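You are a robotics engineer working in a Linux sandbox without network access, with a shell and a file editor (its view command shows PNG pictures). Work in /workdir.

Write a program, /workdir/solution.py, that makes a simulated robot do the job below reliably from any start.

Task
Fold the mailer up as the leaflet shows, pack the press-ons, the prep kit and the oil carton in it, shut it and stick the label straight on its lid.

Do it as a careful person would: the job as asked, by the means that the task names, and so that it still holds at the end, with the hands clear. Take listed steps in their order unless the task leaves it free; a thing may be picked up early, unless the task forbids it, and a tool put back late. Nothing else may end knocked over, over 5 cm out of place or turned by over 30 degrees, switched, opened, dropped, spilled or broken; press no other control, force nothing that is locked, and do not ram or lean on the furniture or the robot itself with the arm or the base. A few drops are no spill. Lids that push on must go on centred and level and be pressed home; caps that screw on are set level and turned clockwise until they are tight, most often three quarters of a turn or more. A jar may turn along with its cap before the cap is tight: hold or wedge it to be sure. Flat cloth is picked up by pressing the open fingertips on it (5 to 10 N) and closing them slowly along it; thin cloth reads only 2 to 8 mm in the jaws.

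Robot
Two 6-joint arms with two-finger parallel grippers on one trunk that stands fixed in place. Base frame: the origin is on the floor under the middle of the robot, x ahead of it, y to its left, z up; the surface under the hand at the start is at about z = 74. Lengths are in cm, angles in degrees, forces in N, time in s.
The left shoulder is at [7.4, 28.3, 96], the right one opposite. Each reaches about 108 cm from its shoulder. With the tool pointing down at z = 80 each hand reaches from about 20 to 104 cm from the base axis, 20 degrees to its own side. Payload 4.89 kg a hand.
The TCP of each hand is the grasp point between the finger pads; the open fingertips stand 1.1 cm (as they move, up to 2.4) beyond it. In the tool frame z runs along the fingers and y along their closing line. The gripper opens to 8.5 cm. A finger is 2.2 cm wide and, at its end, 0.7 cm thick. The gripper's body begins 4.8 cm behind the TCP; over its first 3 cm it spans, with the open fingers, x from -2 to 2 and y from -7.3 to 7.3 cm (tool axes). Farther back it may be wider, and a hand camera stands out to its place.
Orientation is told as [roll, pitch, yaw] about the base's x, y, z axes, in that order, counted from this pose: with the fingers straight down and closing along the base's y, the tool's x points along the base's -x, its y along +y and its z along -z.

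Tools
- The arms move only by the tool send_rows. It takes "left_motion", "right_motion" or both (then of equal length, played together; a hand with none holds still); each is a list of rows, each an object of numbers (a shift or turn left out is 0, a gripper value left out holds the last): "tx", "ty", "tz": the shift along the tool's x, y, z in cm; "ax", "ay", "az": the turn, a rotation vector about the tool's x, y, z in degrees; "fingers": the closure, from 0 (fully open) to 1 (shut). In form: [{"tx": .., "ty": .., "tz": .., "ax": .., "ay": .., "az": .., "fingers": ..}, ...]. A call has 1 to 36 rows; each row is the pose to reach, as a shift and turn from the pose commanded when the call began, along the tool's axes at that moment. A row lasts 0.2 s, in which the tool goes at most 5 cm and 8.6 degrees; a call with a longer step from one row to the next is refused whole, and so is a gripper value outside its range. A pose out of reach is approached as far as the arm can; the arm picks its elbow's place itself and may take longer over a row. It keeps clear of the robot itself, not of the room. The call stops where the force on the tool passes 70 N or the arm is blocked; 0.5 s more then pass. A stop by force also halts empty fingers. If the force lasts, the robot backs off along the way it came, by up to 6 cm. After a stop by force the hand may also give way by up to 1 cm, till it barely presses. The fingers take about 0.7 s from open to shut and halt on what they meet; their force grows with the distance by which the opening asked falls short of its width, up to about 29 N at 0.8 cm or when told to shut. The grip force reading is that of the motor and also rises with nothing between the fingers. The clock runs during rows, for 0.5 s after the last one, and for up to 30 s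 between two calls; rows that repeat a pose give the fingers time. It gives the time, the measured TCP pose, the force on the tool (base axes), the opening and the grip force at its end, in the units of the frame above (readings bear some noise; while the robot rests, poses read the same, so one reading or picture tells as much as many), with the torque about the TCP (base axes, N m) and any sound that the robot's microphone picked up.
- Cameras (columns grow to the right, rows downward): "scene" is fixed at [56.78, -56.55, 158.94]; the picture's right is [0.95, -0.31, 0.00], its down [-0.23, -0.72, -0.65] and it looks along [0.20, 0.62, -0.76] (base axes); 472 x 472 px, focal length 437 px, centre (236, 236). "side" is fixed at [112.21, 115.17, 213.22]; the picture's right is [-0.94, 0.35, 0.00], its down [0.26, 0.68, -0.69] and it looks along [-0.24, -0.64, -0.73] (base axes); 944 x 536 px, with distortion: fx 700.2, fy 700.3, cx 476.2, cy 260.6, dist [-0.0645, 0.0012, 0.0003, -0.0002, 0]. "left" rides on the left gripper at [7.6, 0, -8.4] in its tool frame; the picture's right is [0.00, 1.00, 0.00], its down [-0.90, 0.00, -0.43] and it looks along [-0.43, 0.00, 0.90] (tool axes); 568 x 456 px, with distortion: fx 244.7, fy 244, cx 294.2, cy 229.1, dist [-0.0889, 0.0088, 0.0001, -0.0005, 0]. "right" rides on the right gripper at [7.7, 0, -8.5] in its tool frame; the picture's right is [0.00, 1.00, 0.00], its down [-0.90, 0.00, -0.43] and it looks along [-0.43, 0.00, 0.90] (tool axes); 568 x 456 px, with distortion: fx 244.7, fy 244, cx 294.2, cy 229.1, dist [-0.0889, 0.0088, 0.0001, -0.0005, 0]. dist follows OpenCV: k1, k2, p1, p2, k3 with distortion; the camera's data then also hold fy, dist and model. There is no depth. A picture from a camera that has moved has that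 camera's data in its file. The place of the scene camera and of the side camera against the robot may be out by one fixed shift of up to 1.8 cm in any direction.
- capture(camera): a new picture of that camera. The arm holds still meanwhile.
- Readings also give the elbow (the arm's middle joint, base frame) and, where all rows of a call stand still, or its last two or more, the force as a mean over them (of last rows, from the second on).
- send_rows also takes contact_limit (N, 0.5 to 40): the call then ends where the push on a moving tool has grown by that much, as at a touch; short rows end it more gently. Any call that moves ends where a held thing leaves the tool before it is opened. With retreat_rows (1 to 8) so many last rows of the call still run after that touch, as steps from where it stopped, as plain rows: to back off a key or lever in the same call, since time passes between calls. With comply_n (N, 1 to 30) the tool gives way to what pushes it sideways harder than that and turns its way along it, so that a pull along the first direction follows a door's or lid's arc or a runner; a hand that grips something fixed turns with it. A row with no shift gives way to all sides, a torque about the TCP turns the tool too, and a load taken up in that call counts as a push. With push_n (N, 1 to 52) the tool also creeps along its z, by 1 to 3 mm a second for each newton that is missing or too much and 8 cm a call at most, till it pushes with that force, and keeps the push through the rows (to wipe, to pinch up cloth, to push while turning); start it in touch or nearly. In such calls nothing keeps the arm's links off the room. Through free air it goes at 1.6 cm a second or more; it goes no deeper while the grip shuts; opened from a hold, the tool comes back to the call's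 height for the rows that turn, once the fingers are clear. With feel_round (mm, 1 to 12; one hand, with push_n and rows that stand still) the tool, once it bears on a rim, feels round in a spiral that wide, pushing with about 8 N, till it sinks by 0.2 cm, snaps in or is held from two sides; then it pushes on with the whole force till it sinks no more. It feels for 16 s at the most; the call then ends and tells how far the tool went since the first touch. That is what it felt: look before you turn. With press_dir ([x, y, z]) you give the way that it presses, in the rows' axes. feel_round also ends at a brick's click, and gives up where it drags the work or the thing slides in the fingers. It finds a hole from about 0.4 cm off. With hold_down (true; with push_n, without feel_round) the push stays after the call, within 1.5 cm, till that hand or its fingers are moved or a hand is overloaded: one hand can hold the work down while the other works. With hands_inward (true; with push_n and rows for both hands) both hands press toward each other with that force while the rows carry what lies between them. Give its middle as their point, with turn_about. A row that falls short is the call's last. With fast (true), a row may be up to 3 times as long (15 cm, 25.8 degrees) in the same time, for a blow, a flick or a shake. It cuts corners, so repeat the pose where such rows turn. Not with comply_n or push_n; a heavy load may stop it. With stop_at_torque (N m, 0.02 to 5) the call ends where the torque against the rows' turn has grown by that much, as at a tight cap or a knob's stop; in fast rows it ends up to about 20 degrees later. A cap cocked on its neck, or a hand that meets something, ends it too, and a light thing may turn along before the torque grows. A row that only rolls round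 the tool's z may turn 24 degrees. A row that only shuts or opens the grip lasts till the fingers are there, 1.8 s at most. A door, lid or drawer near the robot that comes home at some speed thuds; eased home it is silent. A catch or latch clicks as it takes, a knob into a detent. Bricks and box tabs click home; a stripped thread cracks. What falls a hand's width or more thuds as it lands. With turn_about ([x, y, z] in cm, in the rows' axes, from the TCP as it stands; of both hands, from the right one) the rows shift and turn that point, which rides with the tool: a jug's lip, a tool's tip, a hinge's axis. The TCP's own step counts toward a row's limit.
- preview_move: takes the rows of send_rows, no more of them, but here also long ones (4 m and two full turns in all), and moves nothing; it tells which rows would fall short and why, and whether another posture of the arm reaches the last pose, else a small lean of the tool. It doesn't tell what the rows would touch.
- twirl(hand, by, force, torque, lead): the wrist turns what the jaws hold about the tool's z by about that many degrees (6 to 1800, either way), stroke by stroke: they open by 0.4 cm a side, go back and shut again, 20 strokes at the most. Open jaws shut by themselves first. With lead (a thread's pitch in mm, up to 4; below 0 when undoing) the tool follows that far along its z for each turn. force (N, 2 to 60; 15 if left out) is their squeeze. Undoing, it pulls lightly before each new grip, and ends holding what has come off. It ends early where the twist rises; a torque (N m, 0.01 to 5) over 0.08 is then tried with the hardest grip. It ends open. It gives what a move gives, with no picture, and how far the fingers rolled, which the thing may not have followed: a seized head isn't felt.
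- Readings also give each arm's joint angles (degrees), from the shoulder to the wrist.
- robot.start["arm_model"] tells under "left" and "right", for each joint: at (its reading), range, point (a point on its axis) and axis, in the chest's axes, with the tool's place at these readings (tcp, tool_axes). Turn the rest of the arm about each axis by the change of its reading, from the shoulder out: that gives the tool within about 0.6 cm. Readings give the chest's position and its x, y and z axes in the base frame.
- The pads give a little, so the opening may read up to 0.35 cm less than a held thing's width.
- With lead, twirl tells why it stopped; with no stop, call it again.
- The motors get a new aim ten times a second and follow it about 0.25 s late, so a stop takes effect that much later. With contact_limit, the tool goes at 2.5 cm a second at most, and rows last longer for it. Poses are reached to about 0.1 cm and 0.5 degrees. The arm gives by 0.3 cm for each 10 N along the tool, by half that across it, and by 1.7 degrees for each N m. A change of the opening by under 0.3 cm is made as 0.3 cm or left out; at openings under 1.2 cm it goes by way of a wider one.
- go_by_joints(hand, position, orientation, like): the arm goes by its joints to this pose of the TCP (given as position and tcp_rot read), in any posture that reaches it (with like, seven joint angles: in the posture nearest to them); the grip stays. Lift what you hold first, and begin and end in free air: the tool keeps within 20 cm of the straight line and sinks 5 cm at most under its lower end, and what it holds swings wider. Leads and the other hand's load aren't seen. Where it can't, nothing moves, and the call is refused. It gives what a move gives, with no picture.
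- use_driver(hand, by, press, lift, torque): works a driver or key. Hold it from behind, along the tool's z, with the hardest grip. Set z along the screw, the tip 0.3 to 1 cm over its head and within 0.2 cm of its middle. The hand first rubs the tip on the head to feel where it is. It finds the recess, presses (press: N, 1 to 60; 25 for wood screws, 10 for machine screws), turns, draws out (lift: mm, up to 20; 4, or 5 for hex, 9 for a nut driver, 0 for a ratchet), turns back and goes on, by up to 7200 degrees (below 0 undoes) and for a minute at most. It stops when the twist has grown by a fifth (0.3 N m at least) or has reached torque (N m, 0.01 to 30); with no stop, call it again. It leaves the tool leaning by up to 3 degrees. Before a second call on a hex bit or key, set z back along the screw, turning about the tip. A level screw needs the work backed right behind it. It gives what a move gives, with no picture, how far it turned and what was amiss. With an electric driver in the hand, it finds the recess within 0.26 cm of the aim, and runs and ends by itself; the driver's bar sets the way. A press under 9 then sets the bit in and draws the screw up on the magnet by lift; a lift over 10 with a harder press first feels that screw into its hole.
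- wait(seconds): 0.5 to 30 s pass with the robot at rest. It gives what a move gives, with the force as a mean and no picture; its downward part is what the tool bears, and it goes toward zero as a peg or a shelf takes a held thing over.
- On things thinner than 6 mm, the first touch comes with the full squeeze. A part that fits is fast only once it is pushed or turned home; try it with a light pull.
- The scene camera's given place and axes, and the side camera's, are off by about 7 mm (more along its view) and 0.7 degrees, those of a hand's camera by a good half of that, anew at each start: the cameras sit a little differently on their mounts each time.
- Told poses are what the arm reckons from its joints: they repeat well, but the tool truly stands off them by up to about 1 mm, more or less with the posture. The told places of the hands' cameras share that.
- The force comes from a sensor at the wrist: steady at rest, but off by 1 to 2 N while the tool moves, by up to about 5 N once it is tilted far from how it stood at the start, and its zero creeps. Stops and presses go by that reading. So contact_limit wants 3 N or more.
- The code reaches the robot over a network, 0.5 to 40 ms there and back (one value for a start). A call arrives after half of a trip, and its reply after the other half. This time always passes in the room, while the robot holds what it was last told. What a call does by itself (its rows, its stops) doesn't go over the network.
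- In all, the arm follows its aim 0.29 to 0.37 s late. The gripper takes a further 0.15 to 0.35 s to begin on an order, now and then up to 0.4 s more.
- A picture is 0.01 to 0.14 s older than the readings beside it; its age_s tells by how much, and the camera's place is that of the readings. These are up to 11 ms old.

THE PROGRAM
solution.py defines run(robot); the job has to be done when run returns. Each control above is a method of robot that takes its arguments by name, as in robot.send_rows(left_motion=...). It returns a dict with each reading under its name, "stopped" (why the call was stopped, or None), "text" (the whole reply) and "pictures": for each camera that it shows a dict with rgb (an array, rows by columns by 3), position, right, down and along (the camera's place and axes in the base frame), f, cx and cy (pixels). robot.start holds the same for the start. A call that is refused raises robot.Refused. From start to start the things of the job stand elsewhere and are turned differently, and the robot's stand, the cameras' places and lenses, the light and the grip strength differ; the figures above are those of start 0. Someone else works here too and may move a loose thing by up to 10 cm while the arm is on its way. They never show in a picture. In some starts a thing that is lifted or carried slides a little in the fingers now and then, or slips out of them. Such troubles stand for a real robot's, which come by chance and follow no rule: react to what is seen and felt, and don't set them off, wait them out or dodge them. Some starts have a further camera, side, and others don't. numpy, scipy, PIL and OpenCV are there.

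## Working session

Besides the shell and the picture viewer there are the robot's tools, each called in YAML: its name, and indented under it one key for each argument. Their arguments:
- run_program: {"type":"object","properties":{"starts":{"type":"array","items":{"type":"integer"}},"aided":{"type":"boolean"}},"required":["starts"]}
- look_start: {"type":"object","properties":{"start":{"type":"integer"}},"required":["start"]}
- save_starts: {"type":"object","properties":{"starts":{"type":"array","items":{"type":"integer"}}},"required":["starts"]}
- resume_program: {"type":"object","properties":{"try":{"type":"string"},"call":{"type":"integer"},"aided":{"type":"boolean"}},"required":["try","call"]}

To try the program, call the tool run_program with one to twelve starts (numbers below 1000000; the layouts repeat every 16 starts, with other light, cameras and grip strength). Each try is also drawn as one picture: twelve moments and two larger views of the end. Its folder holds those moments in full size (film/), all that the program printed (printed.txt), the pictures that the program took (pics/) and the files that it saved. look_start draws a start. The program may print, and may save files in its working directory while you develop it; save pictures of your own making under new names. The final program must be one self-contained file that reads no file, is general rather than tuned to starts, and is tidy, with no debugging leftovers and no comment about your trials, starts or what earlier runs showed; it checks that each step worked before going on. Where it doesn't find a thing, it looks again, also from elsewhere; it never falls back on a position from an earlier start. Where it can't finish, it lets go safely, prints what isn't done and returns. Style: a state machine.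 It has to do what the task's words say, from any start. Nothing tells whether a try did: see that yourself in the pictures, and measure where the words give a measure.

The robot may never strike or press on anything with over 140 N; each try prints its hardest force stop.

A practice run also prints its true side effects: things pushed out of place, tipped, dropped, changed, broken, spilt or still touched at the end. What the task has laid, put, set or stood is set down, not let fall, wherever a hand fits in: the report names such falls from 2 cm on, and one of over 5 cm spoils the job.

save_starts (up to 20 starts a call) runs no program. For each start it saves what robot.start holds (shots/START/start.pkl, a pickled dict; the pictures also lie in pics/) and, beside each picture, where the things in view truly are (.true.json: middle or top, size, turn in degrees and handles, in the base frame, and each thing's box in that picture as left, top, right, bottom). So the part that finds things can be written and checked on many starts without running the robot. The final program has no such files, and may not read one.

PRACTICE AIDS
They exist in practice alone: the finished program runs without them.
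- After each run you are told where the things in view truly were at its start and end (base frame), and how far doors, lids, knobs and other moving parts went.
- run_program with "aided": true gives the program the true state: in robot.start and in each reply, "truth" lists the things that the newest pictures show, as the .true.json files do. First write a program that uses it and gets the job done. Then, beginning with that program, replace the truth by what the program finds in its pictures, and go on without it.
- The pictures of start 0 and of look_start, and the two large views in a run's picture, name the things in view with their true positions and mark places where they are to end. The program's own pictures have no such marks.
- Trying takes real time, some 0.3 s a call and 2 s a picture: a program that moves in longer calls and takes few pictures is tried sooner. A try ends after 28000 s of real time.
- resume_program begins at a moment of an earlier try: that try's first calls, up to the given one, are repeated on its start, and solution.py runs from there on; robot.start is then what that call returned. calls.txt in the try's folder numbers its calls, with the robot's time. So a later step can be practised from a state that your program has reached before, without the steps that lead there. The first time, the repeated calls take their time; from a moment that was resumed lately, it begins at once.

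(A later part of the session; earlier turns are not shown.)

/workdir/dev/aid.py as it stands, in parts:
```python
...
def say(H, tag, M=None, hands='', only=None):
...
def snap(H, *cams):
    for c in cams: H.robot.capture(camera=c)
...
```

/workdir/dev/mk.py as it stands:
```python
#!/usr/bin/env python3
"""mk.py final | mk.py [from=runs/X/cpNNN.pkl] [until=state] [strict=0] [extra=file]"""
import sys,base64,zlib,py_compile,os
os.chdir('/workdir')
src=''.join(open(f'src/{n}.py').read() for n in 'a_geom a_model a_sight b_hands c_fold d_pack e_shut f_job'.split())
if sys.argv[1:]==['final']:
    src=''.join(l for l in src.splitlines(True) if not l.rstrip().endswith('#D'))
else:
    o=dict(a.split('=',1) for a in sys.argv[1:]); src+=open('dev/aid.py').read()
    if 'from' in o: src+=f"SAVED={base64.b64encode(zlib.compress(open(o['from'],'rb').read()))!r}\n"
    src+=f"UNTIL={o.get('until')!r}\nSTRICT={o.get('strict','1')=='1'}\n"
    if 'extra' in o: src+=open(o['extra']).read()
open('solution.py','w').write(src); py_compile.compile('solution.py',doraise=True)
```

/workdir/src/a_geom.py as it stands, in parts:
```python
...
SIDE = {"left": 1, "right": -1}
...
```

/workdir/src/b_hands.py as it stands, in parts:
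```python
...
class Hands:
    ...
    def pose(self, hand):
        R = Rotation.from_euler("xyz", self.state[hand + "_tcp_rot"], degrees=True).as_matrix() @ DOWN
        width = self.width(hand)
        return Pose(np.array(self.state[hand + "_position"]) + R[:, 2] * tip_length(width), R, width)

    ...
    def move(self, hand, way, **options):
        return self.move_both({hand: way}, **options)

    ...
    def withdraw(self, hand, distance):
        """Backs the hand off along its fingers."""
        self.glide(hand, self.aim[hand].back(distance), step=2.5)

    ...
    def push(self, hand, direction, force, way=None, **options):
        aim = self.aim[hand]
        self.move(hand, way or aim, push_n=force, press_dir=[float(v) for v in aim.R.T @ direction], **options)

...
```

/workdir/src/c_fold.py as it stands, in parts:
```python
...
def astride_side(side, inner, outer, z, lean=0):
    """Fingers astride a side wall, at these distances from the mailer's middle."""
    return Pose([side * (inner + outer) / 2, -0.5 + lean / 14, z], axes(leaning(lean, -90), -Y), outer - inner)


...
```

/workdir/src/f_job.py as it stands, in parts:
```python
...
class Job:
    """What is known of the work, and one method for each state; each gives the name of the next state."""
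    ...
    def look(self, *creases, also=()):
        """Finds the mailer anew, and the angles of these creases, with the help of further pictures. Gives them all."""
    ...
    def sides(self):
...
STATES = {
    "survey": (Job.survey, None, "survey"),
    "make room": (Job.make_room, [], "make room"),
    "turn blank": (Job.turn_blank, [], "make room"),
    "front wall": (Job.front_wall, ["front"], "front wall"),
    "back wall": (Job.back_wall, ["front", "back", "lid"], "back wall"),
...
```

run_program:
  starts: [48,49,54,56,57,59,61,63]
  aided: true

```text
start 48: the program ran to its end; ended at 851 s after 365 calls; force stops 0; side effects: none; picture: runs/049_start48/film.png
truly, at the start (base frame, cm): mailer middle [74.9, 5.5, 74.1], turned -108.0 degrees; press-ons middle [65.2, 43.6, 74.8], turned 152.0 degrees; mailer inside top [75.2, 5.3, 74.3], turned -108.0 degrees; prep kit middle [92.0, 29.4, 74.8], turned 131.0 degrees; oil carton middle [70.0, 31.4, 74.9], turned 37.0 degrees; label middle [89.5, -34.0, 81.5], turned -123.0 degrees; mailer right front ear middle [62.7, -2.8, 74.1], turned to -0.0 degrees (shut 90.0, open 0.0); mailer right inner wall middle [68.8, -13.3, 74.1], turned to 0.0 degrees (shut 90.0, open 0.0); mailer right wall top middle [69.9, -10.0, 74.1], turned to 0.0 degrees (shut 90.0, open 0.0); mailer right outer wall middle [71.0, -6.5, 74.1], turned to -0.0 degrees (shut 90.0, open 0.0); mailer front wall middle [66.2, 8.2, 74.1], turned to 0.0 degrees (shut 90.0, open 0.0); mailer right back ear middle [79.9, -8.4, 74.1], turned to 0.0 degrees (shut 90.0, open 0.0); mailer back wall middle [83.6, 2.6, 74.1], turned to -0.0 degrees (shut 90.0, open 0.0); mailer left front ear middle [69.8, 19.3,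 74.1], turned to -0.0 degrees (shut 90.0, open 0.0); mailer right lid wing middle [88.9, -10.2, 74.1], turned to 0.0 degrees (shut 90.0, open 0.0); mailer left inner wall middle [80.9, 24.2, 74.1], turned to 0.0 degrees (shut 90.0, open 0.0)
truly, at the end (base frame, cm): mailer middle [66.8, 0.4, 74.1], turned -92.0 degrees; press-ons middle [67.6, 3.3, 75.1], turned 178.0 degrees; mailer inside top [67.2, 0.3, 74.3], turned -92.0 degrees; prep kit middle [67.0, -3.3, 75.1], turned -2.0 degrees; oil carton middle [64.7, 0.2, 76.9], turned -92.0 degrees; label middle [66.8, -2.0, 80.6], turned -92.0 degrees; mailer left wall top middle [67.1, 9.4, 80.7], turned to 88.5 degrees (shut 90.0, open 0.0); mailer right wall top middle [66.4, -8.7, 80.6], turned to 93.3 degrees (shut 90.0, open 0.0); mailer left lid wing middle [67.2, 8.5, 78.0], turned to 90.7 degrees (shut 90.0, open 0.0); mailer right lid wing middle [66.6, -7.8, 78.0], turned to 90.1 degrees (shut 90.0, open 0.0); mailer left outer wall middle [67.1, 9.7, 77.4], turned to 89.6 degrees (shut 90.0, open 0.0); mailer right back ear middle [69.7, -8.8, 77.2], turned to 89.5 degrees (shut 90.0, open 0.0); mailer left back ear middle [70.3, 9.2, 77.2], turned to 89.5 degrees (shut 90.0, open 0.0); mailer right outer wall middle [66.4, -9.0, 77.4], turned to 89.6 degrees (shut 90.0, open 0.0); mailer left inner wall middle [67.1, 9.0, 77.5], turned to 90.9 degrees (shut 90.0, open 0.0); mailer right inner wall middle [66.5, -8.3, 77.4], turned to 86.1 degrees (shut 90.0, open 0.0)
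truly, parts that move: mailer right front ear turns from 90 (shut) to 0 (open) degrees: -0 at the start, -0 to 156.2 on the way, 89.5 at the end; mailer right inner wall turns from 90 (shut) to 0 (open) degrees: 0 at the start, 0 to 109.5 on the way, 86.1 at the end; mailer right wall top turns from 90 (shut) to 0 (open) degrees: 0 at the start, -1 to 99 on the way, 93.3 at the end; mailer right outer wall turns from 90 (shut) to 0 (open) degrees: -0 at the start, -0.3 to 90.4 on the way, 89.6 at the end; mailer front wall turns from 90 (shut) to 0 (open) degrees: 0 at the start, 0 to 127.3 on the way, 89.4 at the end; mailer right back ear turns from 90 (shut) to 0 (open) degrees: 0 at the start, -44.9 to 153 on the way, 89.5 at the end; mailer back wall turns from 90 (shut) to 0 (open) degrees: -0 at the start, -0 to 152.4 on the way, 90.8 at the end; mailer left front ear turns from 90 (shut) to 0 (open) degrees: -0 at the start, -0 to 155.7 on the way, 89.5 at the end
c365 The mailer is folded, packed, shut and labelled.

start 49: the program ran to its end; ended at 898 s after 392 calls; force stops 0; side effects: none; picture: runs/049_start49/film.png
truly, at the start (base frame, cm): mailer middle [59.0, 3.8, 74.1], turned -58.0 degrees; press-ons middle [60.1, 37.1, 74.8], turned -135.0 degrees; mailer inside top [59.3, 4.0, 74.3], turned -58.0 degrees; prep kit middle [90.2, 28.8, 74.8], turned -142.0 degrees; oil carton middle [76.6, 32.3, 74.9], turned -179.0 degrees; label middle [73.8, -37.4, 81.5], turned -97.0 degrees; mailer right front ear middle [57.5, -10.8, 74.1], turned to -0.0 degrees (shut 90.0, open 0.0); mailer front wall middle [51.2, -1.0, 74.1], turned to 0.0 degrees (shut 90.0, open 0.0); mailer right outer wall middle [65.7, -6.8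, 74.1], turned to -0.0 degrees (shut 90.0, open 0.0); mailer right wall top middle [67.6, -9.9, 74.1], turned to 0.0 degrees (shut 90.0, open 0.0); mailer right inner wall middle [69.5, -12.9, 74.1], turned to 0.0 degrees (shut 90.0, open 0.0); mailer right back ear middle [72.8, -1.2, 74.1], turned to 0.0 degrees (shut 90.0, open 0.0); mailer left front ear middle [45.1, 8.9, 74.1], turned to -0.0 degrees (shut 90.0, open 0.0); mailer back wall middle [66.7, 8.7, 74.1], turned to -0.0 degrees (shut 90.0, open 0.0); mailer left inner wall middle [48.5, 20.5, 74.1], turned to 0.0 degrees (shut 90.0, open 0.0); mailer left outer wall middle [52.3, 14.5, 74.1], turned to -0.0 degrees (shut 90.0, open 0.0)
truly, at the end (base frame, cm): mailer middle [63.9, 3.1, 74.1], turned -87.0 degrees; press-ons middle [64.4, 6.1, 75.1], turned -177.0 degrees; mailer inside top [64.3, 3.1, 74.3], turned -87.0 degrees; prep kit middle [64.5, -0.3, 75.1], turned -177.0 degrees; oil carton middle [61.8, 3.0, 76.9], turned 93.0 degrees; label middle [64.2, 0.9, 80.6], turned -87.0 degrees; mailer right wall top middle [64.3, -5.9, 80.6], turned to 94.5 degrees (shut 90.0, open 0.0); mailer left wall top middle [63.4, 12.1, 80.6], turned to 90.5 degrees (shut 90.0, open 0.0); mailer right lid wing middle [64.4, -5.1, 78.0], turned to 89.2 degrees (shut 90.0, open 0.0); mailer right outer wall middle [64.3, -6.2, 77.4], turned to 89.6 degrees (shut 90.0, open 0.0); mailer right back ear middle [67.5, -5.7, 77.2], turned to 89.5 degrees (shut 90.0, open 0.0); mailer left lid wing middle [63.6, 11.2, 78.0], turned to 92.8 degrees (shut 90.0, open 0.0); mailer left back ear middle [66.6, 12.3, 77.2], turned to 89.5 degrees (shut 90.0, open 0.0); mailer right inner wall middle [64.3, -5.5,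 77.4], turned to 84.9 degrees (shut 90.0, open 0.0); mailer left outer wall middle [63.4, 12.4, 77.4], turned to 89.6 degrees (shut 90.0, open 0.0); mailer left inner wall middle [63.4, 11.7, 77.4], turned to 88.9 degrees (shut 90.0, open 0.0)
truly, parts that move: mailer right front ear turns from 90 (shut) to 0 (open) degrees: -0 at the start, -0.1 to 157.8 on the way, 89.5 at the end; mailer front wall turns from 90 (shut) to 0 (open) degrees: 0 at the start, 0 to 126.9 on the way, 89.4 at the end; mailer right outer wall turns from 90 (shut) to 0 (open) degrees: -0 at the start, -0 to 90.3 on the way, 89.6 at the end; mailer right wall top turns from 90 (shut) to 0 (open) degrees: 0 at the start, -0.9 to 99.1 on the way, 94.5 at the end; mailer right inner wall turns from 90 (shut) to 0 (open) degrees: 0 at the start, 0 to 109.1 on the way, 84.9 at the end; mailer right back ear turns from 90 (shut) to 0 (open) degrees: 0 at the start, -42.2 to 152.2 on the way, 89.5 at the end; mailer left front ear turns from 90 (shut) to 0 (open) degrees: -0 at the start, -0 to 153.4 on the way, 89.5 at the end; mailer back wall turns from 90 (shut) to 0 (open) degrees: -0 at the start, -0 to 152.2 on the way, 90.8 at the end
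c392 The mailer is folded, packed, shut and labelled.

start 54: the program ran to its end; ended at 875 s after 381 calls; force stops 0; side effects: none; picture: runs/049_start54/film.png
truly, at the start (base frame, cm): mailer middle [60.0, -4.8, 74.1], turned -90.0 degrees; press-ons middle [89.5, 20.9, 74.8], turned -73.0 degrees; mailer inside top [60.4, -4.8, 74.3], turned -90.0 degrees; prep kit middle [70.0, 26.8, 74.8], turned -135.0 degrees; oil carton middle [57.3, 30.6, 74.9], turned 19.0 degrees; label middle [70.9, -39.2, 81.5], turned -85.0 degrees; mailer left inner wall middle [60.0, 14.9, 74.1], turned to 0.0 degrees (shut 90.0, open 0.0); mailer right inner wall middle [60.0, -24.5, 74.1], turned to 0.0 degrees (shut 90.0, open 0.0); mailer right wall top middle [60.0, -21.0, 74.1], turned to 0.0 degrees (shut 90.0, open 0.0); mailer right outer wall middle [60.0, -17.4, 74.1], turned to -0.0 degrees (shut 90.0, open 0.0); mailer left wall top middle [60.0, 11.4, 74.1], turned to 0.0 degrees (shut 90.0, open 0.0); mailer right front ear middle [51.0, -16.4, 74.1], turned to -0.0 degrees (shut 90.0, open 0.0); mailer right back ear middle [69.1, -16.4, 74.1], turned to 0.0 degrees (shut 90.0, open 0.0); mailer left outer wall middle [60.0, 7.8, 74.1], turned to -0.0 degrees (shut 90.0, open 0.0); mailer left front ear middle [51.0, 6.8, 74.1], turned to -0.0 degrees (shut 90.0, open 0.0); label feeder middle [73.7, -39.0, 77.7], turned -85.0 degrees
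truly, at the end (base frame, cm): mailer middle [66.2, 3.2, 74.1], turned -94.0 degrees; press-ons middle [67.0, 6.1, 75.1], turned -4.0 degrees; mailer inside top [66.6, 3.2, 74.3], turned -94.0 degrees; prep kit middle [66.2, -0.4, 75.1], turned 176.0 degrees; oil carton middle [64.1, 3.2, 76.9], turned -94.0 degrees; label middle [66.0, 0.9, 80.6], turned -95.0 degrees; mailer left wall top middle [66.8, 12.2, 80.6], turned to 90.8 degrees (shut 90.0, open 0.0); mailer right wall top middle [65.6, -5.8, 80.6], turned to 93.9 degrees (shut 90.0, open 0.0); mailer left lid wing middle [66.9, 11.3, 78.0], turned to 92.0 degrees (shut 90.0, open 0.0); mailer right lid wing middle [65.7, -5.0, 78.0], turned to 89.8 degrees (shut 90.0, open 0.0); mailer left outer wall middle [66.9, 12.5, 77.4], turned to 89.6 degrees (shut 90.0, open 0.0); mailer right outer wall middle [65.5, -6.1, 77.4], turned to 89.6 degrees (shut 90.0, open 0.0); mailer left back ear middle [70.1, 12.0, 77.2], turned to 89.5 degrees (shut 90.0, open 0.0); mailer left inner wall middle [66.8, 11.8, 77.4], turned to 88.5 degrees (shut 90.0, open 0.0); mailer right inner wall middle [65.6, -5.4, 77.4], turned to 85.4 degrees (shut 90.0, open 0.0); mailer left front ear middle [63.6, 12.4, 77.3], turned to 89.5 degrees (shut 90.0, open 0.0)
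truly, parts that move: mailer left inner wall turns from 90 (shut) to 0 (open) degrees: 0 at the start, -0.4 to 122.5 on the way, 88.5 at the end; mailer right inner wall turns from 90 (shut) to 0 (open) degrees: 0 at the start, 0 to 109.5 on the way, 85.4 at the end; mailer right wall top turns from 90 (shut) to 0 (open) degrees: 0 at the start, -0.9 to 98.4 on the way, 93.9 at the end; mailer right outer wall turns from 90 (shut) to 0 (open) degrees: -0 at the start, -0.2 to 90.4 on the way, 89.6 at the end; mailer left wall top turns from 90 (shut) to 0 (open) degrees: 0 at the start, -0.2 to 92.2 on the way, 90.8 at the end; mailer right front ear turns from 90 (shut) to 0 (open) degrees: -0 at the start, -0 to 156.4 on the way, 89.5 at the end; mailer right back ear turns from 90 (shut) to 0 (open) degrees: 0 at the start, -47.4 to 152.2 on the way, 89.5 at the end; mailer left outer wall turns from 90 (shut) to 0 (open) degrees: -0 at the start, -0 to 90.5 on the way, 89.6 at the end
c381 The mailer is folded, packed, shut and labelled.

start 56: the program ran to its end; ended at 970 s after 423 calls; force stops 0; side effects: none; picture: runs/049_start56/film.png
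truly, at the start (base frame, cm): mailer middle [60.9, 2.5, 74.1], turned 154.0 degrees; press-ons middle [69.5, 31.9, 74.8], turned -30.0 degrees; mailer inside top [60.7, 2.1, 74.3], turned 154.0 degrees; prep kit middle [83.3, 37.7, 74.8], turned 77.0 degrees; oil carton middle [57.4, 33.2, 74.9], turned -42.0 degrees; label middle [59.1, -32.8, 81.5], turned -104.0 degrees; mailer lid middle [52.9, -13.8, 74.1], turned to -0.0 degrees (shut 90.0, open 0.0); mailer back wall middle [56.8, -5.8, 74.1], turned to -0.0 degrees (shut 90.0, open 0.0); mailer left lid wing middle [62.3, -18.5, 74.1], turned to 0.0 degrees (shut 90.0, open 0.0); mailer tuck flap middle [49.0, -21.5, 74.1], turned to -0.0 degrees (shut 90.0, open 0.0); mailer right lid wing middle [43.3, -9.2, 74.1], turned to 0.0 degrees (shut 90.0, open 0.0); mailer left back ear middle [67.3, -10.8, 74.1], turned to 0.0 degrees (shut 90.0, open 0.0); mailer right back ear middle [46.5, -0.5, 74.1], turned to 0.0 degrees (shut 90.0, open 0.0); label feeder middle [61.8, -33.4, 77.7], turned -104.0 degrees; mailer left outer wall middle [72.2, -3.1, 74.1], turned to -0.0 degrees (shut 90.0, open 0.0); mailer right outer wall middle [49.6, 8.0, 74.1], turned to -0.0 degrees (shut 90.0, open 0.0)
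truly, at the end (base frame, cm): mailer middle [59.3, 13.8, 74.1], turned -92.0 degrees; press-ons middle [60.0, 16.6, 75.1], turned -2.0 degrees; mailer inside top [59.7, 13.8, 74.3], turned -92.0 degrees; prep kit middle [59.5, 10.2, 75.1], turned -2.0 degrees; oil carton middle [57.1, 13.8, 76.9], turned -92.0 degrees; label middle [59.1, 11.4, 80.6], turned -92.0 degrees; mailer left wall top middle [59.6, 22.9, 80.6], turned to 91.2 degrees (shut 90.0, open 0.0); mailer right wall top middle [59.0, 4.8, 80.6], turned to 93.9 degrees (shut 90.0, open 0.0); mailer left lid wing middle [59.7, 22.0, 78.0], turned to 91.1 degrees (shut 90.0, open 0.0); mailer right lid wing middle [59.1, 5.7, 78.0], turned to 91.4 degrees (shut 90.0, open 0.0); mailer right back ear middle [62.2, 4.7, 77.2], turned to 89.5 degrees (shut 90.0, open 0.0); mailer left outer wall middle [59.6, 23.2, 77.4], turned to 89.6 degrees (shut 90.0, open 0.0); mailer right outer wall middle [59.0, 4.5, 77.4], turned to 89.6 degrees (shut 90.0, open 0.0); mailer left back ear middle [62.8, 22.7, 77.2], turned to 89.5 degrees (shut 90.0, open 0.0); mailer left inner wall middle [59.6, 22.5, 77.4], turned to 88.2 degrees (shut 90.0, open 0.0); mailer right inner wall middle [59.0, 5.2, 77.4], turned to 85.5 degrees (shut 90.0, open 0.0)
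truly, parts that move: mailer lid turns from 90 (shut) to 0 (open) degrees: -0 at the start, -1.1 to 91.5 on the way, 91.5 at the end; mailer back wall turns from 90 (shut) to 0 (open) degrees: -0 at the start, -0.1 to 152.4 on the way, 90.8 at the end; mailer left lid wing turns from 90 (shut) to 0 (open) degrees: 0 at the start, 0 to 155.8 on the way, 91.1 at the end; mailer tuck flap turns from 90 (shut) to 0 (open) degrees: -0 at the start, -0.6 to 110.5 on the way, 88.1 at the end; mailer right lid wing turns from 90 (shut) to 0 (open) degrees: 0 at the start, 0 to 156.3 on the way, 91.4 at the end; mailer left back ear turns from 90 (shut) to 0 (open) degrees: 0 at the start, -43.2 to 149.9 on the way, 89.5 at the end; mailer right back ear turns from 90 (shut) to 0 (open) degrees: 0 at the start, -45 to 152.5 on the way, 89.5 at the end; mailer left outer wall turns from 90 (shut) to 0 (open) degrees: -0 at the start, -0 to 90.6 on the way, 89.6 at the end
c281 pack: stopped in row 8 (left hand): the held thing left the tool; the commanded pose is now the measured one
c292 MOVED prep kit [  69.   42. -150.] [  75.   46. -131.]
c423 The mailer is folded, packed, shut and labelled.

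start 57: the program ran to its end; ended at 922 s after 393 calls; force stops 0; side effects: none; picture: runs/049_start57/film.png
truly, at the start (base frame, cm): mailer middle [72.0, -7.0, 74.1], turned 33.0 degrees; press-ons middle [65.9, 33.5, 74.8], turned -52.0 degrees; mailer inside top [71.8, -6.7, 74.3], turned 33.0 degrees; prep kit middle [67.7, 44.9, 74.8], turned -33.0 degrees; oil carton middle [85.4, 34.3, 74.9], turned -14.0 degrees; label middle [70.5, -40.8, 81.5], turned -58.0 degrees; mailer left inner wall middle [55.4, -17.7, 74.1], turned to 0.0 degrees (shut 90.0, open 0.0); mailer left wall top middle [58.4, -15.8, 74.1], turned to 0.0 degrees (shut 90.0, open 0.0); mailer left outer wall middle [61.4, -13.8, 74.1], turned to -0.0 degrees (shut 90.0, open 0.0); mailer left front ear middle [67.1, -20.9, 74.1], turned to -0.0 degrees (shut 90.0, open 0.0); mailer left back ear middle [57.4, -5.7, 74.1], turned to 0.0 degrees (shut 90.0, open 0.0); mailer left lid wing middle [53.3, 2.6, 74.1], turned to 0.0 degrees (shut 90.0, open 0.0); mailer front wall middle [77.0, -14.7, 74.1], turned to 0.0 degrees (shut 90.0, open 0.0); label feeder middle [72.8, -39.3, 77.7], turned -58.0 degrees; mailer back wall middle [67.1, 0.7, 74.1], turned to -0.0 degrees (shut 90.0, open 0.0); mailer right lid wing middle [71.2, 14.0, 74.1], turned to 0.0 degrees (shut 90.0, open 0.0)
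truly, at the end (base frame, cm): mailer middle [64.6, 0.2, 74.1], turned -93.0 degrees; press-ons middle [65.3, 3.1, 75.1], turned -2.0 degrees; mailer inside top [65.0, 0.2, 74.3], turned -93.0 degrees; prep kit middle [64.7, -3.5, 75.1], turned -2.0 degrees; label middle [64.5, -2.1, 80.6], turned -93.0 degrees; mailer left wall top middle [65.0, 9.2, 80.6], turned to 91.4 degrees (shut 90.0, open 0.0); mailer right wall top middle [64.1, -8.8, 80.6], turned to 93.8 degrees (shut 90.0, open 0.0); mailer left lid wing middle [65.1, 8.4, 78.0], turned to 91.5 degrees (shut 90.0, open 0.0); mailer right lid wing middle [64.3, -7.9, 78.0], turned to 91.4 degrees (shut 90.0, open 0.0); mailer left outer wall middle [65.0, 9.6, 77.4], turned to 89.6 degrees (shut 90.0, open 0.0); mailer right back ear middle [67.3, -8.9, 77.2], turned to 89.5 degrees (shut 90.0, open 0.0); mailer right outer wall middle [64.1, -9.1, 77.4], turned to 89.6 degrees (shut 90.0, open 0.0); mailer left back ear middle [68.2, 9.1, 77.2], turned to 89.5 degrees (shut 90.0, open 0.0); mailer left inner wall middle [65.0, 8.9, 77.4], turned to 88.0 degrees (shut 90.0, open 0.0); mailer right inner wall middle [64.1, -8.4, 77.4], turned to 85.6 degrees (shut 90.0, open 0.0); mailer left front ear middle [61.7, 9.4, 77.3], turned to 89.5 degrees (shut 90.0, open 0.0)
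truly, parts that move: mailer left inner wall turns from 90 (shut) to 0 (open) degrees: 0 at the start, -0.1 to 122.5 on the way, 88 at the end; mailer left wall top turns from 90 (shut) to 0 (open) degrees: 0 at the start, -0.1 to 93 on the way, 91.4 at the end; mailer left outer wall turns from 90 (shut) to 0 (open) degrees: -0 at the start, -0.1 to 90.5 on the way, 89.6 at the end; mailer left front ear turns from 90 (shut) to 0 (open) degrees: -0 at the start, -0 to 155.6 on the way, 89.5 at the end; mailer left back ear turns from 90 (shut) to 0 (open) degrees: 0 at the start, -42.7 to 149.1 on the way, 89.5 at the end; mailer left lid wing turns from 90 (shut) to 0 (open) degrees: 0 at the start, 0 to 156.6 on the way, 91.5 at the end; mailer front wall turns from 90 (shut) to 0 (open) degrees: 0 at the start, 0 to 125.6 on the way, 89.4 at the end; mailer back wall turns from 90 (shut) to 0 (open) degrees: -0 at the start, -0 to 152.8 on the way, 90.8 at the end
c393 The mailer is folded, packed, shut and labelled.

start 59: the program ran to its end; ended at 1020 s after 449 calls; force stops 0; side effects: none; picture: runs/049_start59/film.png
truly, at the start (base frame, cm): mailer middle [63.0, -16.0, 74.1], turned -95.0 degrees; press-ons middle [60.3, 22.9, 74.8], turned -98.0 degrees; mailer inside top [63.4, -16.0, 74.3], turned -95.0 degrees; prep kit middle [78.2, 12.0, 74.8], turned 17.0 degrees; oil carton middle [88.3, 16.9, 74.9], turned 100.0 degrees; label middle [81.8, -44.0, 81.5], turned -125.0 degrees; mailer left inner wall middle [64.6, 3.6, 74.1], turned to 0.0 degrees (shut 90.0, open 0.0); mailer left wall top middle [64.3, 0.1, 74.1], turned to 0.0 degrees (shut 90.0, open 0.0); mailer left outer wall middle [64.0, -3.5, 74.1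], turned to -0.0 degrees (shut 90.0, open 0.0); mailer left front ear middle [55.0, -3.7, 74.1], turned to -0.0 degrees (shut 90.0, open 0.0); mailer left back ear middle [72.9, -5.2, 74.1], turned to 0.0 degrees (shut 90.0, open 0.0); mailer right outer wall middle [61.9, -28.6, 74.1], turned to -0.0 degrees (shut 90.0, open 0.0); mailer right wall top middle [61.6, -32.1, 74.1], turned to 0.0 degrees (shut 90.0, open 0.0); mailer right inner wall middle [61.3, -35.6, 74.1], turned to 0.0 degrees (shut 90.0, open 0.0); mailer right front ear middle [53.0, -26.8, 74.1], turned to -0.0 degrees (shut 90.0, open 0.0); mailer right back ear middle [71.0, -28.4, 74.1], turned to 0.0 degrees (shut 90.0, open 0.0)
truly, at the end (base frame, cm): mailer middle [67.2, -1.0, 74.1], turned -95.0 degrees; press-ons middle [68.2, 1.8, 75.1], turned 175.0 degrees; mailer inside top [67.6, -1.1, 74.3], turned -95.0 degrees; prep kit middle [67.3, -4.6, 75.1], turned -5.0 degrees; oil carton middle [65.4, -0.8, 76.9], turned 85.0 degrees; label middle [67.0, -3.4, 80.6], turned -95.0 degrees; mailer left wall top middle [68.0, 8.0, 80.6], turned to 91.2 degrees (shut 90.0, open 0.0); mailer right wall top middle [66.5, -10.0, 80.6], turned to 93.3 degrees (shut 90.0, open 0.0); mailer left lid wing middle [68.0, 7.0, 78.0], turned to 91.9 degrees (shut 90.0, open 0.0); mailer right lid wing middle [66.7, -9.2, 78.0], turned to 91.0 degrees (shut 90.0, open 0.0); mailer left outer wall middle [68.0, 8.3, 77.4], turned to 89.6 degrees (shut 90.0, open 0.0); mailer right back ear middle [69.7, -10.3, 77.2], turned to 89.5 degrees (shut 90.0, open 0.0); mailer right outer wall middle [66.5, -10.4, 77.4], turned to 89.6 degrees (shut 90.0, open 0.0); mailer left back ear middle [71.2, 7.7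, 77.2], turned to 89.5 degrees (shut 90.0, open 0.0); mailer left inner wall middle [68.0, 7.6, 77.4], turned to 88.2 degrees (shut 90.0, open 0.0); mailer right inner wall middle [66.5, -9.6, 77.4], turned to 86.0 degrees (shut 90.0, open 0.0)
truly, parts that move: mailer left inner wall turns from 90 (shut) to 0 (open) degrees: 0 at the start, -0.2 to 121.7 on the way, 88.2 at the end; mailer left wall top turns from 90 (shut) to 0 (open) degrees: 0 at the start, -0.2 to 92.6 on the way, 91.2 at the end; mailer left outer wall turns from 90 (shut) to 0 (open) degrees: -0 at the start, -0 to 90.5 on the way, 89.6 at the end; mailer left front ear turns from 90 (shut) to 0 (open) degrees: -0 at the start, -0 to 156.4 on the way, 89.5 at the end; mailer left back ear turns from 90 (shut) to 0 (open) degrees: 0 at the start, -42.1 to 146.9 on the way, 89.5 at the end; mailer right outer wall turns from 90 (shut) to 0 (open) degrees: -0 at the start, -0.1 to 90.4 on the way, 89.6 at the end; mailer right wall top turns from 90 (shut) to 0 (open) degrees: 0 at the start, -0.9 to 99 on the way, 93.3 at the end; mailer right inner wall turns from 90 (shut) to 0 (open) degrees: 0 at the start, 0 to 109 on the way, 86 at the end
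c248 sides: the right side wall's tabs didn't click home
c306 pack: the fingers missed the prep kit
c317 MOVED prep kit [  78.   37. -163.] [  74.   31. -164.]
c449 The mailer is folded, packed, shut and labelled.

start 61: the program ran to its end; ended at 904 s after 393 calls; force stops 0; side effects: none; picture: runs/049_start61/film.png
truly, at the start (base frame, cm): mailer middle [72.3, 17.9, 74.1], turned 147.0 degrees; press-ons middle [64.6, 54.6, 74.8], turned 12.0 degrees; mailer inside top [72.1, 17.6, 74.3], turned 147.0 degrees; prep kit middle [79.4, 43.6, 74.8], turned -81.0 degrees; oil carton middle [96.0, 39.3, 74.9], turned -62.0 degrees; label middle [83.9, -24.7, 81.5], turned -64.0 degrees; mailer tuck flap middle [57.7, -4.5, 74.1], turned to -0.0 degrees (shut 90.0, open 0.0); mailer right inner wall middle [55.7, 28.6, 74.1], turned to -0.0 degrees (shut 90.0, open 0.0); mailer lid middle [62.4, 2.7, 74.1], turned to -0.0 degrees (shut 90.0, open 0.0); mailer right lid wing middle [53.5, 8.4, 74.1], turned to 0.0 degrees (shut 90.0, open 0.0); mailer right wall top middle [58.7, 26.7, 74.1], turned to -0.0 degrees (shut 90.0, open 0.0); mailer left lid wing middle [71.3, -3.1, 74.1], turned to 0.0 degrees (shut 90.0, open 0.0); mailer right outer wall middle [61.7, 24.8, 74.1], turned to -0.0 degrees (shut 90.0, open 0.0); mailer right front ear middle [67.4, 31.8, 74.1], turned to -0.0 degrees (shut 90.0, open 0.0); mailer back wall middle [67.3, 10.2, 74.1], turned to -0.0 degrees (shut 90.0, open 0.0); mailer right back ear middle [57.6, 16.7, 74.1], turned to 0.0 degrees (shut 90.0, open 0.0)
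truly, at the end (base frame, cm): mailer middle [66.0, 8.5, 74.1], turned -95.0 degrees; press-ons middle [66.6, 11.9, 75.1], turned -6.0 degrees; mailer inside top [66.4, 8.4, 74.3], turned -95.0 degrees; prep kit middle [65.9, 4.7, 75.1], turned -5.0 degrees; oil carton middle [64.0, 8.5, 76.9], turned 84.0 degrees; label middle [65.8, 6.0, 80.6], turned -96.0 degrees; mailer left wall top middle [66.8, 17.4, 80.7], turned to 89.1 degrees (shut 90.0, open 0.0); mailer right wall top middle [65.1, -0.5, 80.6], turned to 94.3 degrees (shut 90.0, open 0.0); mailer left lid wing middle [66.9, 16.6, 78.0], turned to 90.7 degrees (shut 90.0, open 0.0); mailer left outer wall middle [66.9, 17.8, 77.4], turned to 89.6 degrees (shut 90.0, open 0.0); mailer right lid wing middle [65.3, 0.3, 78.0], turned to 91.1 degrees (shut 90.0, open 0.0); mailer right back ear middle [68.3, -0.8, 77.2], turned to 89.5 degrees (shut 90.0, open 0.0); mailer right outer wall middle [65.1, -0.9, 77.4], turned to 89.6 degrees (shut 90.0, open 0.0); mailer left inner wall middle [66.8, 17.1, 77.5], turned to 90.2 degrees (shut 90.0, open 0.0); mailer left back ear middle [70.0, 17.1, 77.2], turned to 89.5 degrees (shut 90.0, open 0.0); mailer right inner wall middle [65.2, -0.1, 77.4], turned to 85.1 degrees (shut 90.0, open 0.0)
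truly, parts that move: mailer tuck flap turns from 90 (shut) to 0 (open) degrees: -0 at the start, -0.3 to 111.2 on the way, 88.1 at the end; mailer right inner wall turns from 90 (shut) to 0 (open) degrees: -0 at the start, -0 to 108.1 on the way, 85.1 at the end; mailer lid turns from 90 (shut) to 0 (open) degrees: -0 at the start, -0.7 to 91.5 on the way, 91.5 at the end; mailer right lid wing turns from 90 (shut) to 0 (open) degrees: 0 at the start, 0 to 155.9 on the way, 91.1 at the end; mailer right wall top turns from 90 (shut) to 0 (open) degrees: -0 at the start, -0.9 to 99.2 on the way, 94.3 at the end; mailer left lid wing turns from 90 (shut) to 0 (open) degrees: 0 at the start, -1 to 155.3 on the way, 90.7 at the end; mailer right outer wall turns from 90 (shut) to 0 (open) degrees: -0 at the start, -0.1 to 90.4 on the way, 89.6 at the end; mailer right front ear turns from 90 (shut) to 0 (open) degrees: -0 at the start, -0 to 158.1 on the way, 89.5 at the end
c249 pack: stopped in row 1 (left hand): the held thing left the tool; the commanded pose is now the measured one
c393 The mailer is folded, packed, shut and labelled.

start 63: the program ran to its end; ended at 919 s after 405 calls; force stops 0; side effects: none; picture: runs/049_start63/film.png
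truly, at the start (base frame, cm): mailer middle [69.1, -3.9, 74.1], turned 125.0 degrees; press-ons middle [71.4, 23.9, 74.8], turned -50.0 degrees; mailer inside top [68.8, -4.2, 74.3], turned 125.0 degrees; prep kit middle [58.3, 31.8, 74.8], turned 8.0 degrees; oil carton middle [88.5, 9.0, 74.9], turned -97.0 degrees; label middle [68.4, -40.2, 81.5], turned -115.0 degrees; mailer right inner wall middle [57.8, 12.2, 74.1], turned to 0.0 degrees (shut 90.0, open 0.0); mailer right wall top middle [59.9, 9.3, 74.1], turned to 0.0 degrees (shut 90.0, open 0.0); mailer right outer wall middle [61.9, 6.4, 74.1], turned to -0.0 degrees (shut 90.0, open 0.0); mailer left lid wing middle [60.3, -23.1, 74.1], turned to 0.0 degrees (shut 90.0, open 0.0); mailer right front ear middle [69.9, 10.8, 74.1], turned to -0.0 degrees (shut 90.0, open 0.0); mailer tuck flap middle [47.2, -19.3, 74.1], turned to -0.0 degrees (shut 90.0, open 0.0); mailer lid middle [54.3, -14.3, 74.1], turned to -0.0 degrees (shut 90.0, open 0.0); mailer left back ear middle [68.4, -18.6, 74.1], turned to 0.0 degrees (shut 90.0, open 0.0); mailer right back ear middle [55.1, 0.4, 74.1], turned to 0.0 degrees (shut 90.0, open 0.0); label feeder middle [70.9, -41.4, 77.7], turned -115.0 degrees
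truly, at the end (base frame, cm): mailer middle [66.5, 4.9, 74.1], turned -94.0 degrees; press-ons middle [67.3, 7.7, 75.1], turned -3.0 degrees; mailer inside top [66.9, 4.8, 74.3], turned -94.0 degrees; prep kit middle [66.5, 1.3, 75.1], turned -4.0 degrees; oil carton middle [64.2, 4.9, 76.9], turned 86.0 degrees; label middle [66.4, 2.5, 80.6], turned -94.0 degrees; mailer left wall top middle [67.1, 13.9, 80.6], turned to 91.1 degrees (shut 90.0, open 0.0); mailer right wall top middle [65.9, -4.1, 80.6], turned to 94.4 degrees (shut 90.0, open 0.0); mailer right lid wing middle [66.0, -3.3, 78.0], turned to 91.4 degrees (shut 90.0, open 0.0); mailer left lid wing middle [67.1, 13.0, 78.0], turned to 91.4 degrees (shut 90.0, open 0.0); mailer right back ear middle [69.1, -4.4, 77.2], turned to 89.5 degrees (shut 90.0, open 0.0); mailer left outer wall middle [67.1, 14.2, 77.4], turned to 89.6 degrees (shut 90.0, open 0.0); mailer right outer wall middle [65.8, -4.5, 77.4], turned to 89.6 degrees (shut 90.0, open 0.0); mailer left back ear middle [70.3, 13.6, 77.2], turned to 89.5 degrees (shut 90.0, open 0.0); mailer left inner wall middle [67.0, 13.5, 77.4], turned to 88.3 degrees (shut 90.0, open 0.0); mailer right inner wall middle [65.9, -3.8, 77.4], turned to 85.0 degrees (shut 90.0, open 0.0)
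truly, parts that move: mailer right inner wall turns from 90 (shut) to 0 (open) degrees: 0 at the start, 0 to 108.2 on the way, 85 at the end; mailer right wall top turns from 90 (shut) to 0 (open) degrees: 0 at the start, -1 to 99 on the way, 94.4 at the end; mailer right outer wall turns from 90 (shut) to 0 (open) degrees: -0 at the start, -0.1 to 90.2 on the way, 89.6 at the end; mailer left lid wing turns from 90 (shut) to 0 (open) degrees: 0 at the start, 0 to 156.6 on the way, 91.4 at the end; mailer right front ear turns from 90 (shut) to 0 (open) degrees: -0 at the start, -0.1 to 154.8 on the way, 89.5 at the end; mailer tuck flap turns from 90 (shut) to 0 (open) degrees: -0 at the start, -0.8 to 111.2 on the way, 88.1 at the end; mailer lid turns from 90 (shut) to 0 (open) degrees: -0 at the start, -0.9 to 91.5 on the way, 91.5 at the end; mailer left back ear turns from 90 (shut) to 0 (open) degrees: 0 at the start, -41.6 to 148.4 on the way, 89.5 at the end
c405 The mailer is folded, packed, shut and labelled.
```

```bash
cd /workdir; grep 'oil' runs/049_start57/log.txt | cut -c1-140; grep -H 'CLOSE\|ROUTE' runs/049_*/log.txt | cut -c6-150; echo; grep -A32 '== sides' runs/049_start59/log.txt | head -40 | cut -c1-170; echo; grep -B2 -A8 'left the tool' runs/049_start61/log.txt | cut -c1-150
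```

```text
  oil carton c35 [ 86.  34. 166.] (0.11,-0.03,0.3)
  oil carton c282 [ 85.  38. 166.] (0.06,0.03,0.2)
  oil carton held [ 0.1 -2.1 11.4] 0 0
  score 0.55  oil carton lies [ 0.3 -2.   2.9] -1 1 [75.9, 77.9]
049_start48/log.txt:   CLOSE c174 left travel<roll_side {'oil carton': 0.7}
049_start56/log.txt:   CLOSE c192 right fold_flap<ears {'feeder': 0.6}
049_start56/log.txt:   CLOSE c194 right fold_flap<ears {'feeder': 0.9}
049_start56/log.txt:   CLOSE c387 right peel_label<take_label {'reach': 0.0}
049_start59/log.txt:   CLOSE c309 left let_go<run {'prep kit': -0.0}
049_start59/log.txt:   ROUTE left poor -1.4 to [76. -1. 96.]
049_start61/log.txt:   CLOSE c252 left let_go<run {'press-ons': 0.9}

== sides c190 t=443
 [rise] c199 L[-9.9,-0.5,12.0] F[0,3,2] w0.00 off[0.2,0.1]-0 liw=6 low=82 lwt=6
 [roll] c200 L[-7.6,1.7,2.3] F[0,-2,7] w3.81 off[0.2,0.2]-0 bw=78 liw=106 lwt=46
 [closed] c203 L[-9.0,1.8,1.9] F[5,-1,-1] w0.91 off[0.1,0.2]-0 liw=122 low=90 lwt=58 row=0
 [press] c205 L[-8.9,1.7,1.3] F[3,-9,33] w1.71 off[0.1,0.2]-0 liw=106 low=90 lwt=70 row=0
 [closed] c209 L[-9.0,1.9,1.4] F[9,-3,12] w0.91 off[0.1,0.2]-0 liw=109 low=90 lwt=71 row=0
   SOUND 210 heard: click, click
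 [press] c211 L[-9.1,1.9,1.1] F[9,-5,34] w1.65 off[0.1,0.2]-0 liw=88 low=90 lwt=93 row=0
 look c219 [ 66.8  -0.8 -94.1] err(0.04,0.16,-0.1) q0.83 lid=-3/0
 [rise] c228 R[9.9,-0.4,12.0] F[0,-1,2] w0.00 off[0.3,0.1]0 
 [roll] c229 R[7.7,1.8,2.1] F[0,0,0] w3.88 off[0.3,0.1]0 
 [closed] c232 R[9.2,1.9,2.0] F[3,1,-1] w0.32 off[0.3,0.2]0 liw=87 low=90 lwt=92 row=0 rwt=-0
 [press] c234 R[9.1,1.8,0.7] F[2,-5,33] w1.85 off[0.3,0.2]0 liw=87 low=90 lwt=92 row=0 rwt=-0
 [closed] c238 R[9.2,1.9,0.8] F[0,-1,2] w0.32 off[0.3,0.2]0 liw=87 low=90 lwt=92 row=0 rwt=-0
 [press] c240 R[9.1,2.0,0.7] F[3,-3,33] w1.93 off[0.3,0.2]0 liw=87 low=90 lwt=92 row=0 rwt=-0
 [closed] c244 R[9.2,1.6,1.0] F[1,-1,-5] w0.28 off[0.3,0.2]0 liw=88 low=90 lwt=92 row=0 rwt=-0
 [press] c246 R[9.1,1.7,0.7] F[3,-4,34] w1.93 off[0.3,0.2]0 liw=88 low=90 lwt=92 row=0 rwt=-0
sides: the right side wall's tabs didn't click home
 [failed] c248 L[-4.6,-5.8,4.4] F[-1,2,16] w0.28 R[9.1,-2.0,6.6] F[1,-1,-1] w2.97 off[0.3,0.2]0 
== sides c255 t=628
 look c259 [ 67.1  -0.9 -93.8] err(0.11,0.20,0.2) q0.68 front=87/90 back=94/91
 [rise] c268 R[10.0,-0.5,11.9] F[0,0,1] w0.00 off[0.2,0.0]1 riw=5 row=85 rwt=6
 [roll] c269 R[7.9,1.8,2.3] F[4,-1,6] w3.74 off[0.1,0.1]1 riw=52 rwt=99
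 [closed] c272 R[9.1,1.8,2.2] F[0,-2,4] w0.91 off[0.1,0.1]1 liw=88 low=90 lwt=92 riw=109 row=90 rwt=71
   SOUND 273 heard: click, click
 [press] c274 R[9.1,1.6,1.1] F[1,-5,35] w1.71 off[0.1,0.1]1 liw=88 low=90 lwt=92 riw=86 row=90 rwt=94
 look c282 [ 67.2  -1.  -93.7] err(-0.04,0.14,-0.7) q0.81 lid=1/0
== pack c282 t=691
  press-ons c284 [ 56.  39. -90.] (0.05,0.18,0.2)
  press-ons held [-2.9  0.2 10.1] -90 10
 [down -0.04] c294 L[67.8,1.8,75.5] F[0,-1,0] w5.21 
 look c301 [ 67.5  -1.  -94.2] err(-0.04,0.13,-0.2) q0.69 lid=1/0
  score 0.70  press-ons lies [-2.8  0.7  1.1] -91 0 [74.3, 76.0]
  prep kit c303 [  78.   37. -163.] (0.08,0.15,-0.1)
pack: the fingers missed the prep kit
 [failed] c306 L[-38.7,7.6,0.6] F[1,0,0] w2.55 R[16.2,4.9,28.0] F[0,0,1] w3.04 off[0.1,0.0]0 riw=86 rwt=93
   CLOSE c309 left let_go<run {'prep kit': -0.0}
== pack c311 t=736
 look c315 [ 67.5  -1.  -94.3] err(0.02,0.12,-0.3) q0.75 lid=1/0
MOVED prep kit [  78.   37. -163.] [  74.   31. -164.]

  press-ons c239 [  65.   55. -168.] (0.13,-0.07,-0.3)
  press-ons held [-2.8  0.4 10.4] 90 10
pack: stopped in row 1 (left hand): the held thing left the tool; the commanded pose is now the measured one
 [failed] c249 L[-2.8,0.5,2.4] F[1,-1,0] w4.21 R[16.1,5.5,28.0] F[-1,0,1] w3.04 off[0.1,0.0]0 riw=85 rwt=94
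   CLOSE c252 left let_go<run {'press-ons': 0.9}
== pack c254 t=611
 look c258 [ 66.    8.5 -95. ] err(-0.02,0.03,-0.0) q0.84 lid=-1/0
 look c262 [ 66.    8.5 -95. ] err(-0.02,0.04,-0.0) q0.82 lid=-1/0
  score 0.60  press-ons lies [-3.4  0.4  1.1] 89 0 [74.3, 76.0]
  prep kit c264 [ 78.  47. 100.] (-0.13,-0.02,-0.5)
  prep kit held [3.6 0.4 9.9] 90 8
```

```bash
cd /workdir
python dev/mk.py final; grep -n 'LAST\|say(\|seen\w*(\|dump(\|snap(\|STRICT\|#D' solution.py | head; cp solution.py v/final_a.py; wc -l solution.py
```

```text
574:    def edge_seen(angle):
1761 solution.py
```

run_program:
  starts: [101]

```text
start 101: the program ran to its end; ended at 966 s after 414 calls; force stops 0; side effects: none; picture: runs/050_start101/film.png
truly, at the start (base frame, cm): mailer middle [56.7, -1.9, 74.1], turned -135.0 degrees; press-ons middle [51.6, 25.5, 74.8], turned -179.0 degrees; mailer inside top [57.0, -2.2, 74.3], turned -135.0 degrees; prep kit middle [66.1, 37.9, 74.8], turned 49.0 degrees; oil carton middle [73.4, 25.7, 74.9], turned -13.0 degrees; label middle [70.6, -37.7, 81.5], turned -54.0 degrees; mailer right lid wing middle [62.0, -22.3, 74.1], turned to 0.0 degrees (shut 90.0, open 0.0); mailer lid middle [69.5, -14.8, 74.1], turned to -0.0 degrees (shut 90.0, open 0.0); mailer right back ear middle [54.8, -16.5, 74.1], turned to 0.0 degrees (shut 90.0, open 0.0); mailer back wall middle [63.2, -8.4, 74.1], turned to -0.0 degrees (shut 90.0, open 0.0); mailer tuck flap middle [75.6, -20.9, 74.1], turned to -0.0 degrees (shut 90.0, open 0.0); label feeder middle [72.8, -36.1, 77.7], turned -54.0 degrees; mailer left lid wing middle [77.1, -7.3, 74.1], turned to 0.0 degrees (shut 90.0, open 0.0); mailer right outer wall middle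 [47.8, -10.8, 74.1], turned to -0.0 degrees (shut 90.0, open 0.0); mailer right wall top middle [45.3, -13.3, 74.1], turned to 0.0 degrees (shut 90.0, open 0.0); mailer left back ear middle [71.3, -0.1, 74.1], turned to 0.0 degrees (shut 90.0, open 0.0)
truly, at the end (base frame, cm): mailer middle [61.7, 1.2, 74.1], turned -90.0 degrees; press-ons middle [62.3, 4.0, 75.1], turned -179.0 degrees; mailer inside top [62.1, 1.2, 74.3], turned -90.0 degrees; prep kit middle [62.2, -2.4, 75.1], turned 1.0 degrees; oil carton middle [59.7, 1.0, 76.9], turned -90.0 degrees; label middle [61.8, -1.2, 80.6], turned -90.0 degrees; mailer right wall top middle [61.7, -7.8, 80.6], turned to 93.8 degrees (shut 90.0, open 0.0); mailer left wall top middle [61.6, 10.2, 80.6], turned to 90.4 degrees (shut 90.0, open 0.0); mailer right lid wing middle [61.8, -6.9, 78.0], turned to 91.3 degrees (shut 90.0, open 0.0); mailer left lid wing middle [61.7, 9.4, 78.0], turned to 90.5 degrees (shut 90.0, open 0.0); mailer right outer wall middle [61.7, -8.2, 77.4], turned to 89.6 degrees (shut 90.0, open 0.0); mailer right back ear middle [65.0, -7.8, 77.2], turned to 89.5 degrees (shut 90.0, open 0.0); mailer left back ear middle [64.9, 10.2, 77.2], turned to 89.5 degrees (shut 90.0, open 0.0); mailer left outer wall middle [61.6, 10.6, 77.4], turned to 89.6 degrees (shut 90.0, open 0.0); mailer right inner wall middle [61.7, -7.4, 77.4], turned to 85.6 degrees (shut 90.0, open 0.0); mailer left inner wall middle [61.6, 9.8, 77.4], turned to 88.9 degrees (shut 90.0, open 0.0)
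truly, parts that move: mailer right lid wing turns from 90 (shut) to 0 (open) degrees: 0 at the start, 0 to 156.2 on the way, 91.3 at the end; mailer lid turns from 90 (shut) to 0 (open) degrees: -0 at the start, -1.5 to 91.5 on the way, 91.5 at the end; mailer right back ear turns from 90 (shut) to 0 (open) degrees: 0 at the start, -43.8 to 151.5 on the way, 89.5 at the end; mailer back wall turns from 90 (shut) to 0 (open) degrees: -0 at the start, -0 to 152.1 on the way, 90.8 at the end; mailer tuck flap turns from 90 (shut) to 0 (open) degrees: -0 at the start, -0.3 to 111.6 on the way, 88.1 at the end; mailer left lid wing turns from 90 (shut) to 0 (open) degrees: 0 at the start, 0 to 155.1 on the way, 90.5 at the end; mailer right outer wall turns from 90 (shut) to 0 (open) degrees: -0 at the start, -0 to 90 on the way, 89.6 at the end; mailer right wall top turns from 90 (shut) to 0 (open) degrees: 0 at the start, -0.9 to 98.4 on the way, 93.8 at the end
The mailer is folded, packed, shut and labelled.
```

```bash
cd /workdir; grep '==' runs/049_start48/log.txt | tr '\n' ' '; cat > v/x.py <<'E'
def lock_side(H, hand, box):
    side = -SIDE[hand]
    for inner, outer, z in ((6.8, 9.6, 1.8), (7.7, 9.6, 1.8), (9.1, 9.1, 2.0)):
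        H.move(hand, box.pose(astride_side(side, inner, outer, z, 32)), step=0.1, stay=4)
    H.push(hand, -Z, 20, stay=10)
    H.move(hand, box.pose(astride_side(side, 7.5, 10.5, 2.4, 32)), step=0.3, stay=3)
    H.withdraw(hand, 7)
    return False
def sides2(self):
    if self.folds['left outer'] == 0: return Job.sides(self)
    say(self.hands, 'rest', self.box, 'l'); self.look('left outer', 'left top', 'left inner'); snap(self.hands, 'scene'); return 'pack'
STATES['sides'] = (sides2, ['front', 'back', 'left outer', 'left inner'], 'sides')
E
python dev/mk.py strict=0 from=runs/049_start48/cp165.pkl until=pack extra=v/x.py; ls runs/049_start48/cp*
```

```text
== survey c0 t=0 == make room c22 t=40 == turn blank c59 t=107 == front wall c70 t=139 == back wall c89 t=182 == ears c125 t=291 == sides c169 t=406 == pack c215 t=527 == wings c270 t=627 == shut c302 t=701 == take label c327 t=769 == stick label c333 t=783 == check c361 t=843 runs/049_start48/cp000.pkl
runs/049_start48/cp022.pkl
runs/049_start48/cp059.pkl
runs/049_start48/cp070.pkl
runs/049_start48/cp089.pkl
runs/049_start48/cp125.pkl
runs/049_start48/cp169.pkl
runs/049_start48/cp215.pkl
runs/049_start48/cp270.pkl
runs/049_start48/cp302.pkl
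runs/049_start48/cp327.pkl
runs/049_start48/cp333.pkl
runs/049_start48/cp361.pklTraceback (most recent call last):
  File "/workdir/dev/mk.py", line 10, in <module>
    if 'from' in o: src+=f"SAVED={base64.b64encode(zlib.compress(open(o['from'],'rb').read()))!r}\n"
                                                                 ~~~~^^^^^^^^^^^^^^^^
FileNotFoundError: [Errno 2] No such file or directory: 'runs/049_start48/cp165.pkl'
```

```bash
cd /workdir; python dev/mk.py strict=0 from=runs/049_start48/cp169.pkl until=pack extra=v/x.py
```

```text
(no output)
```

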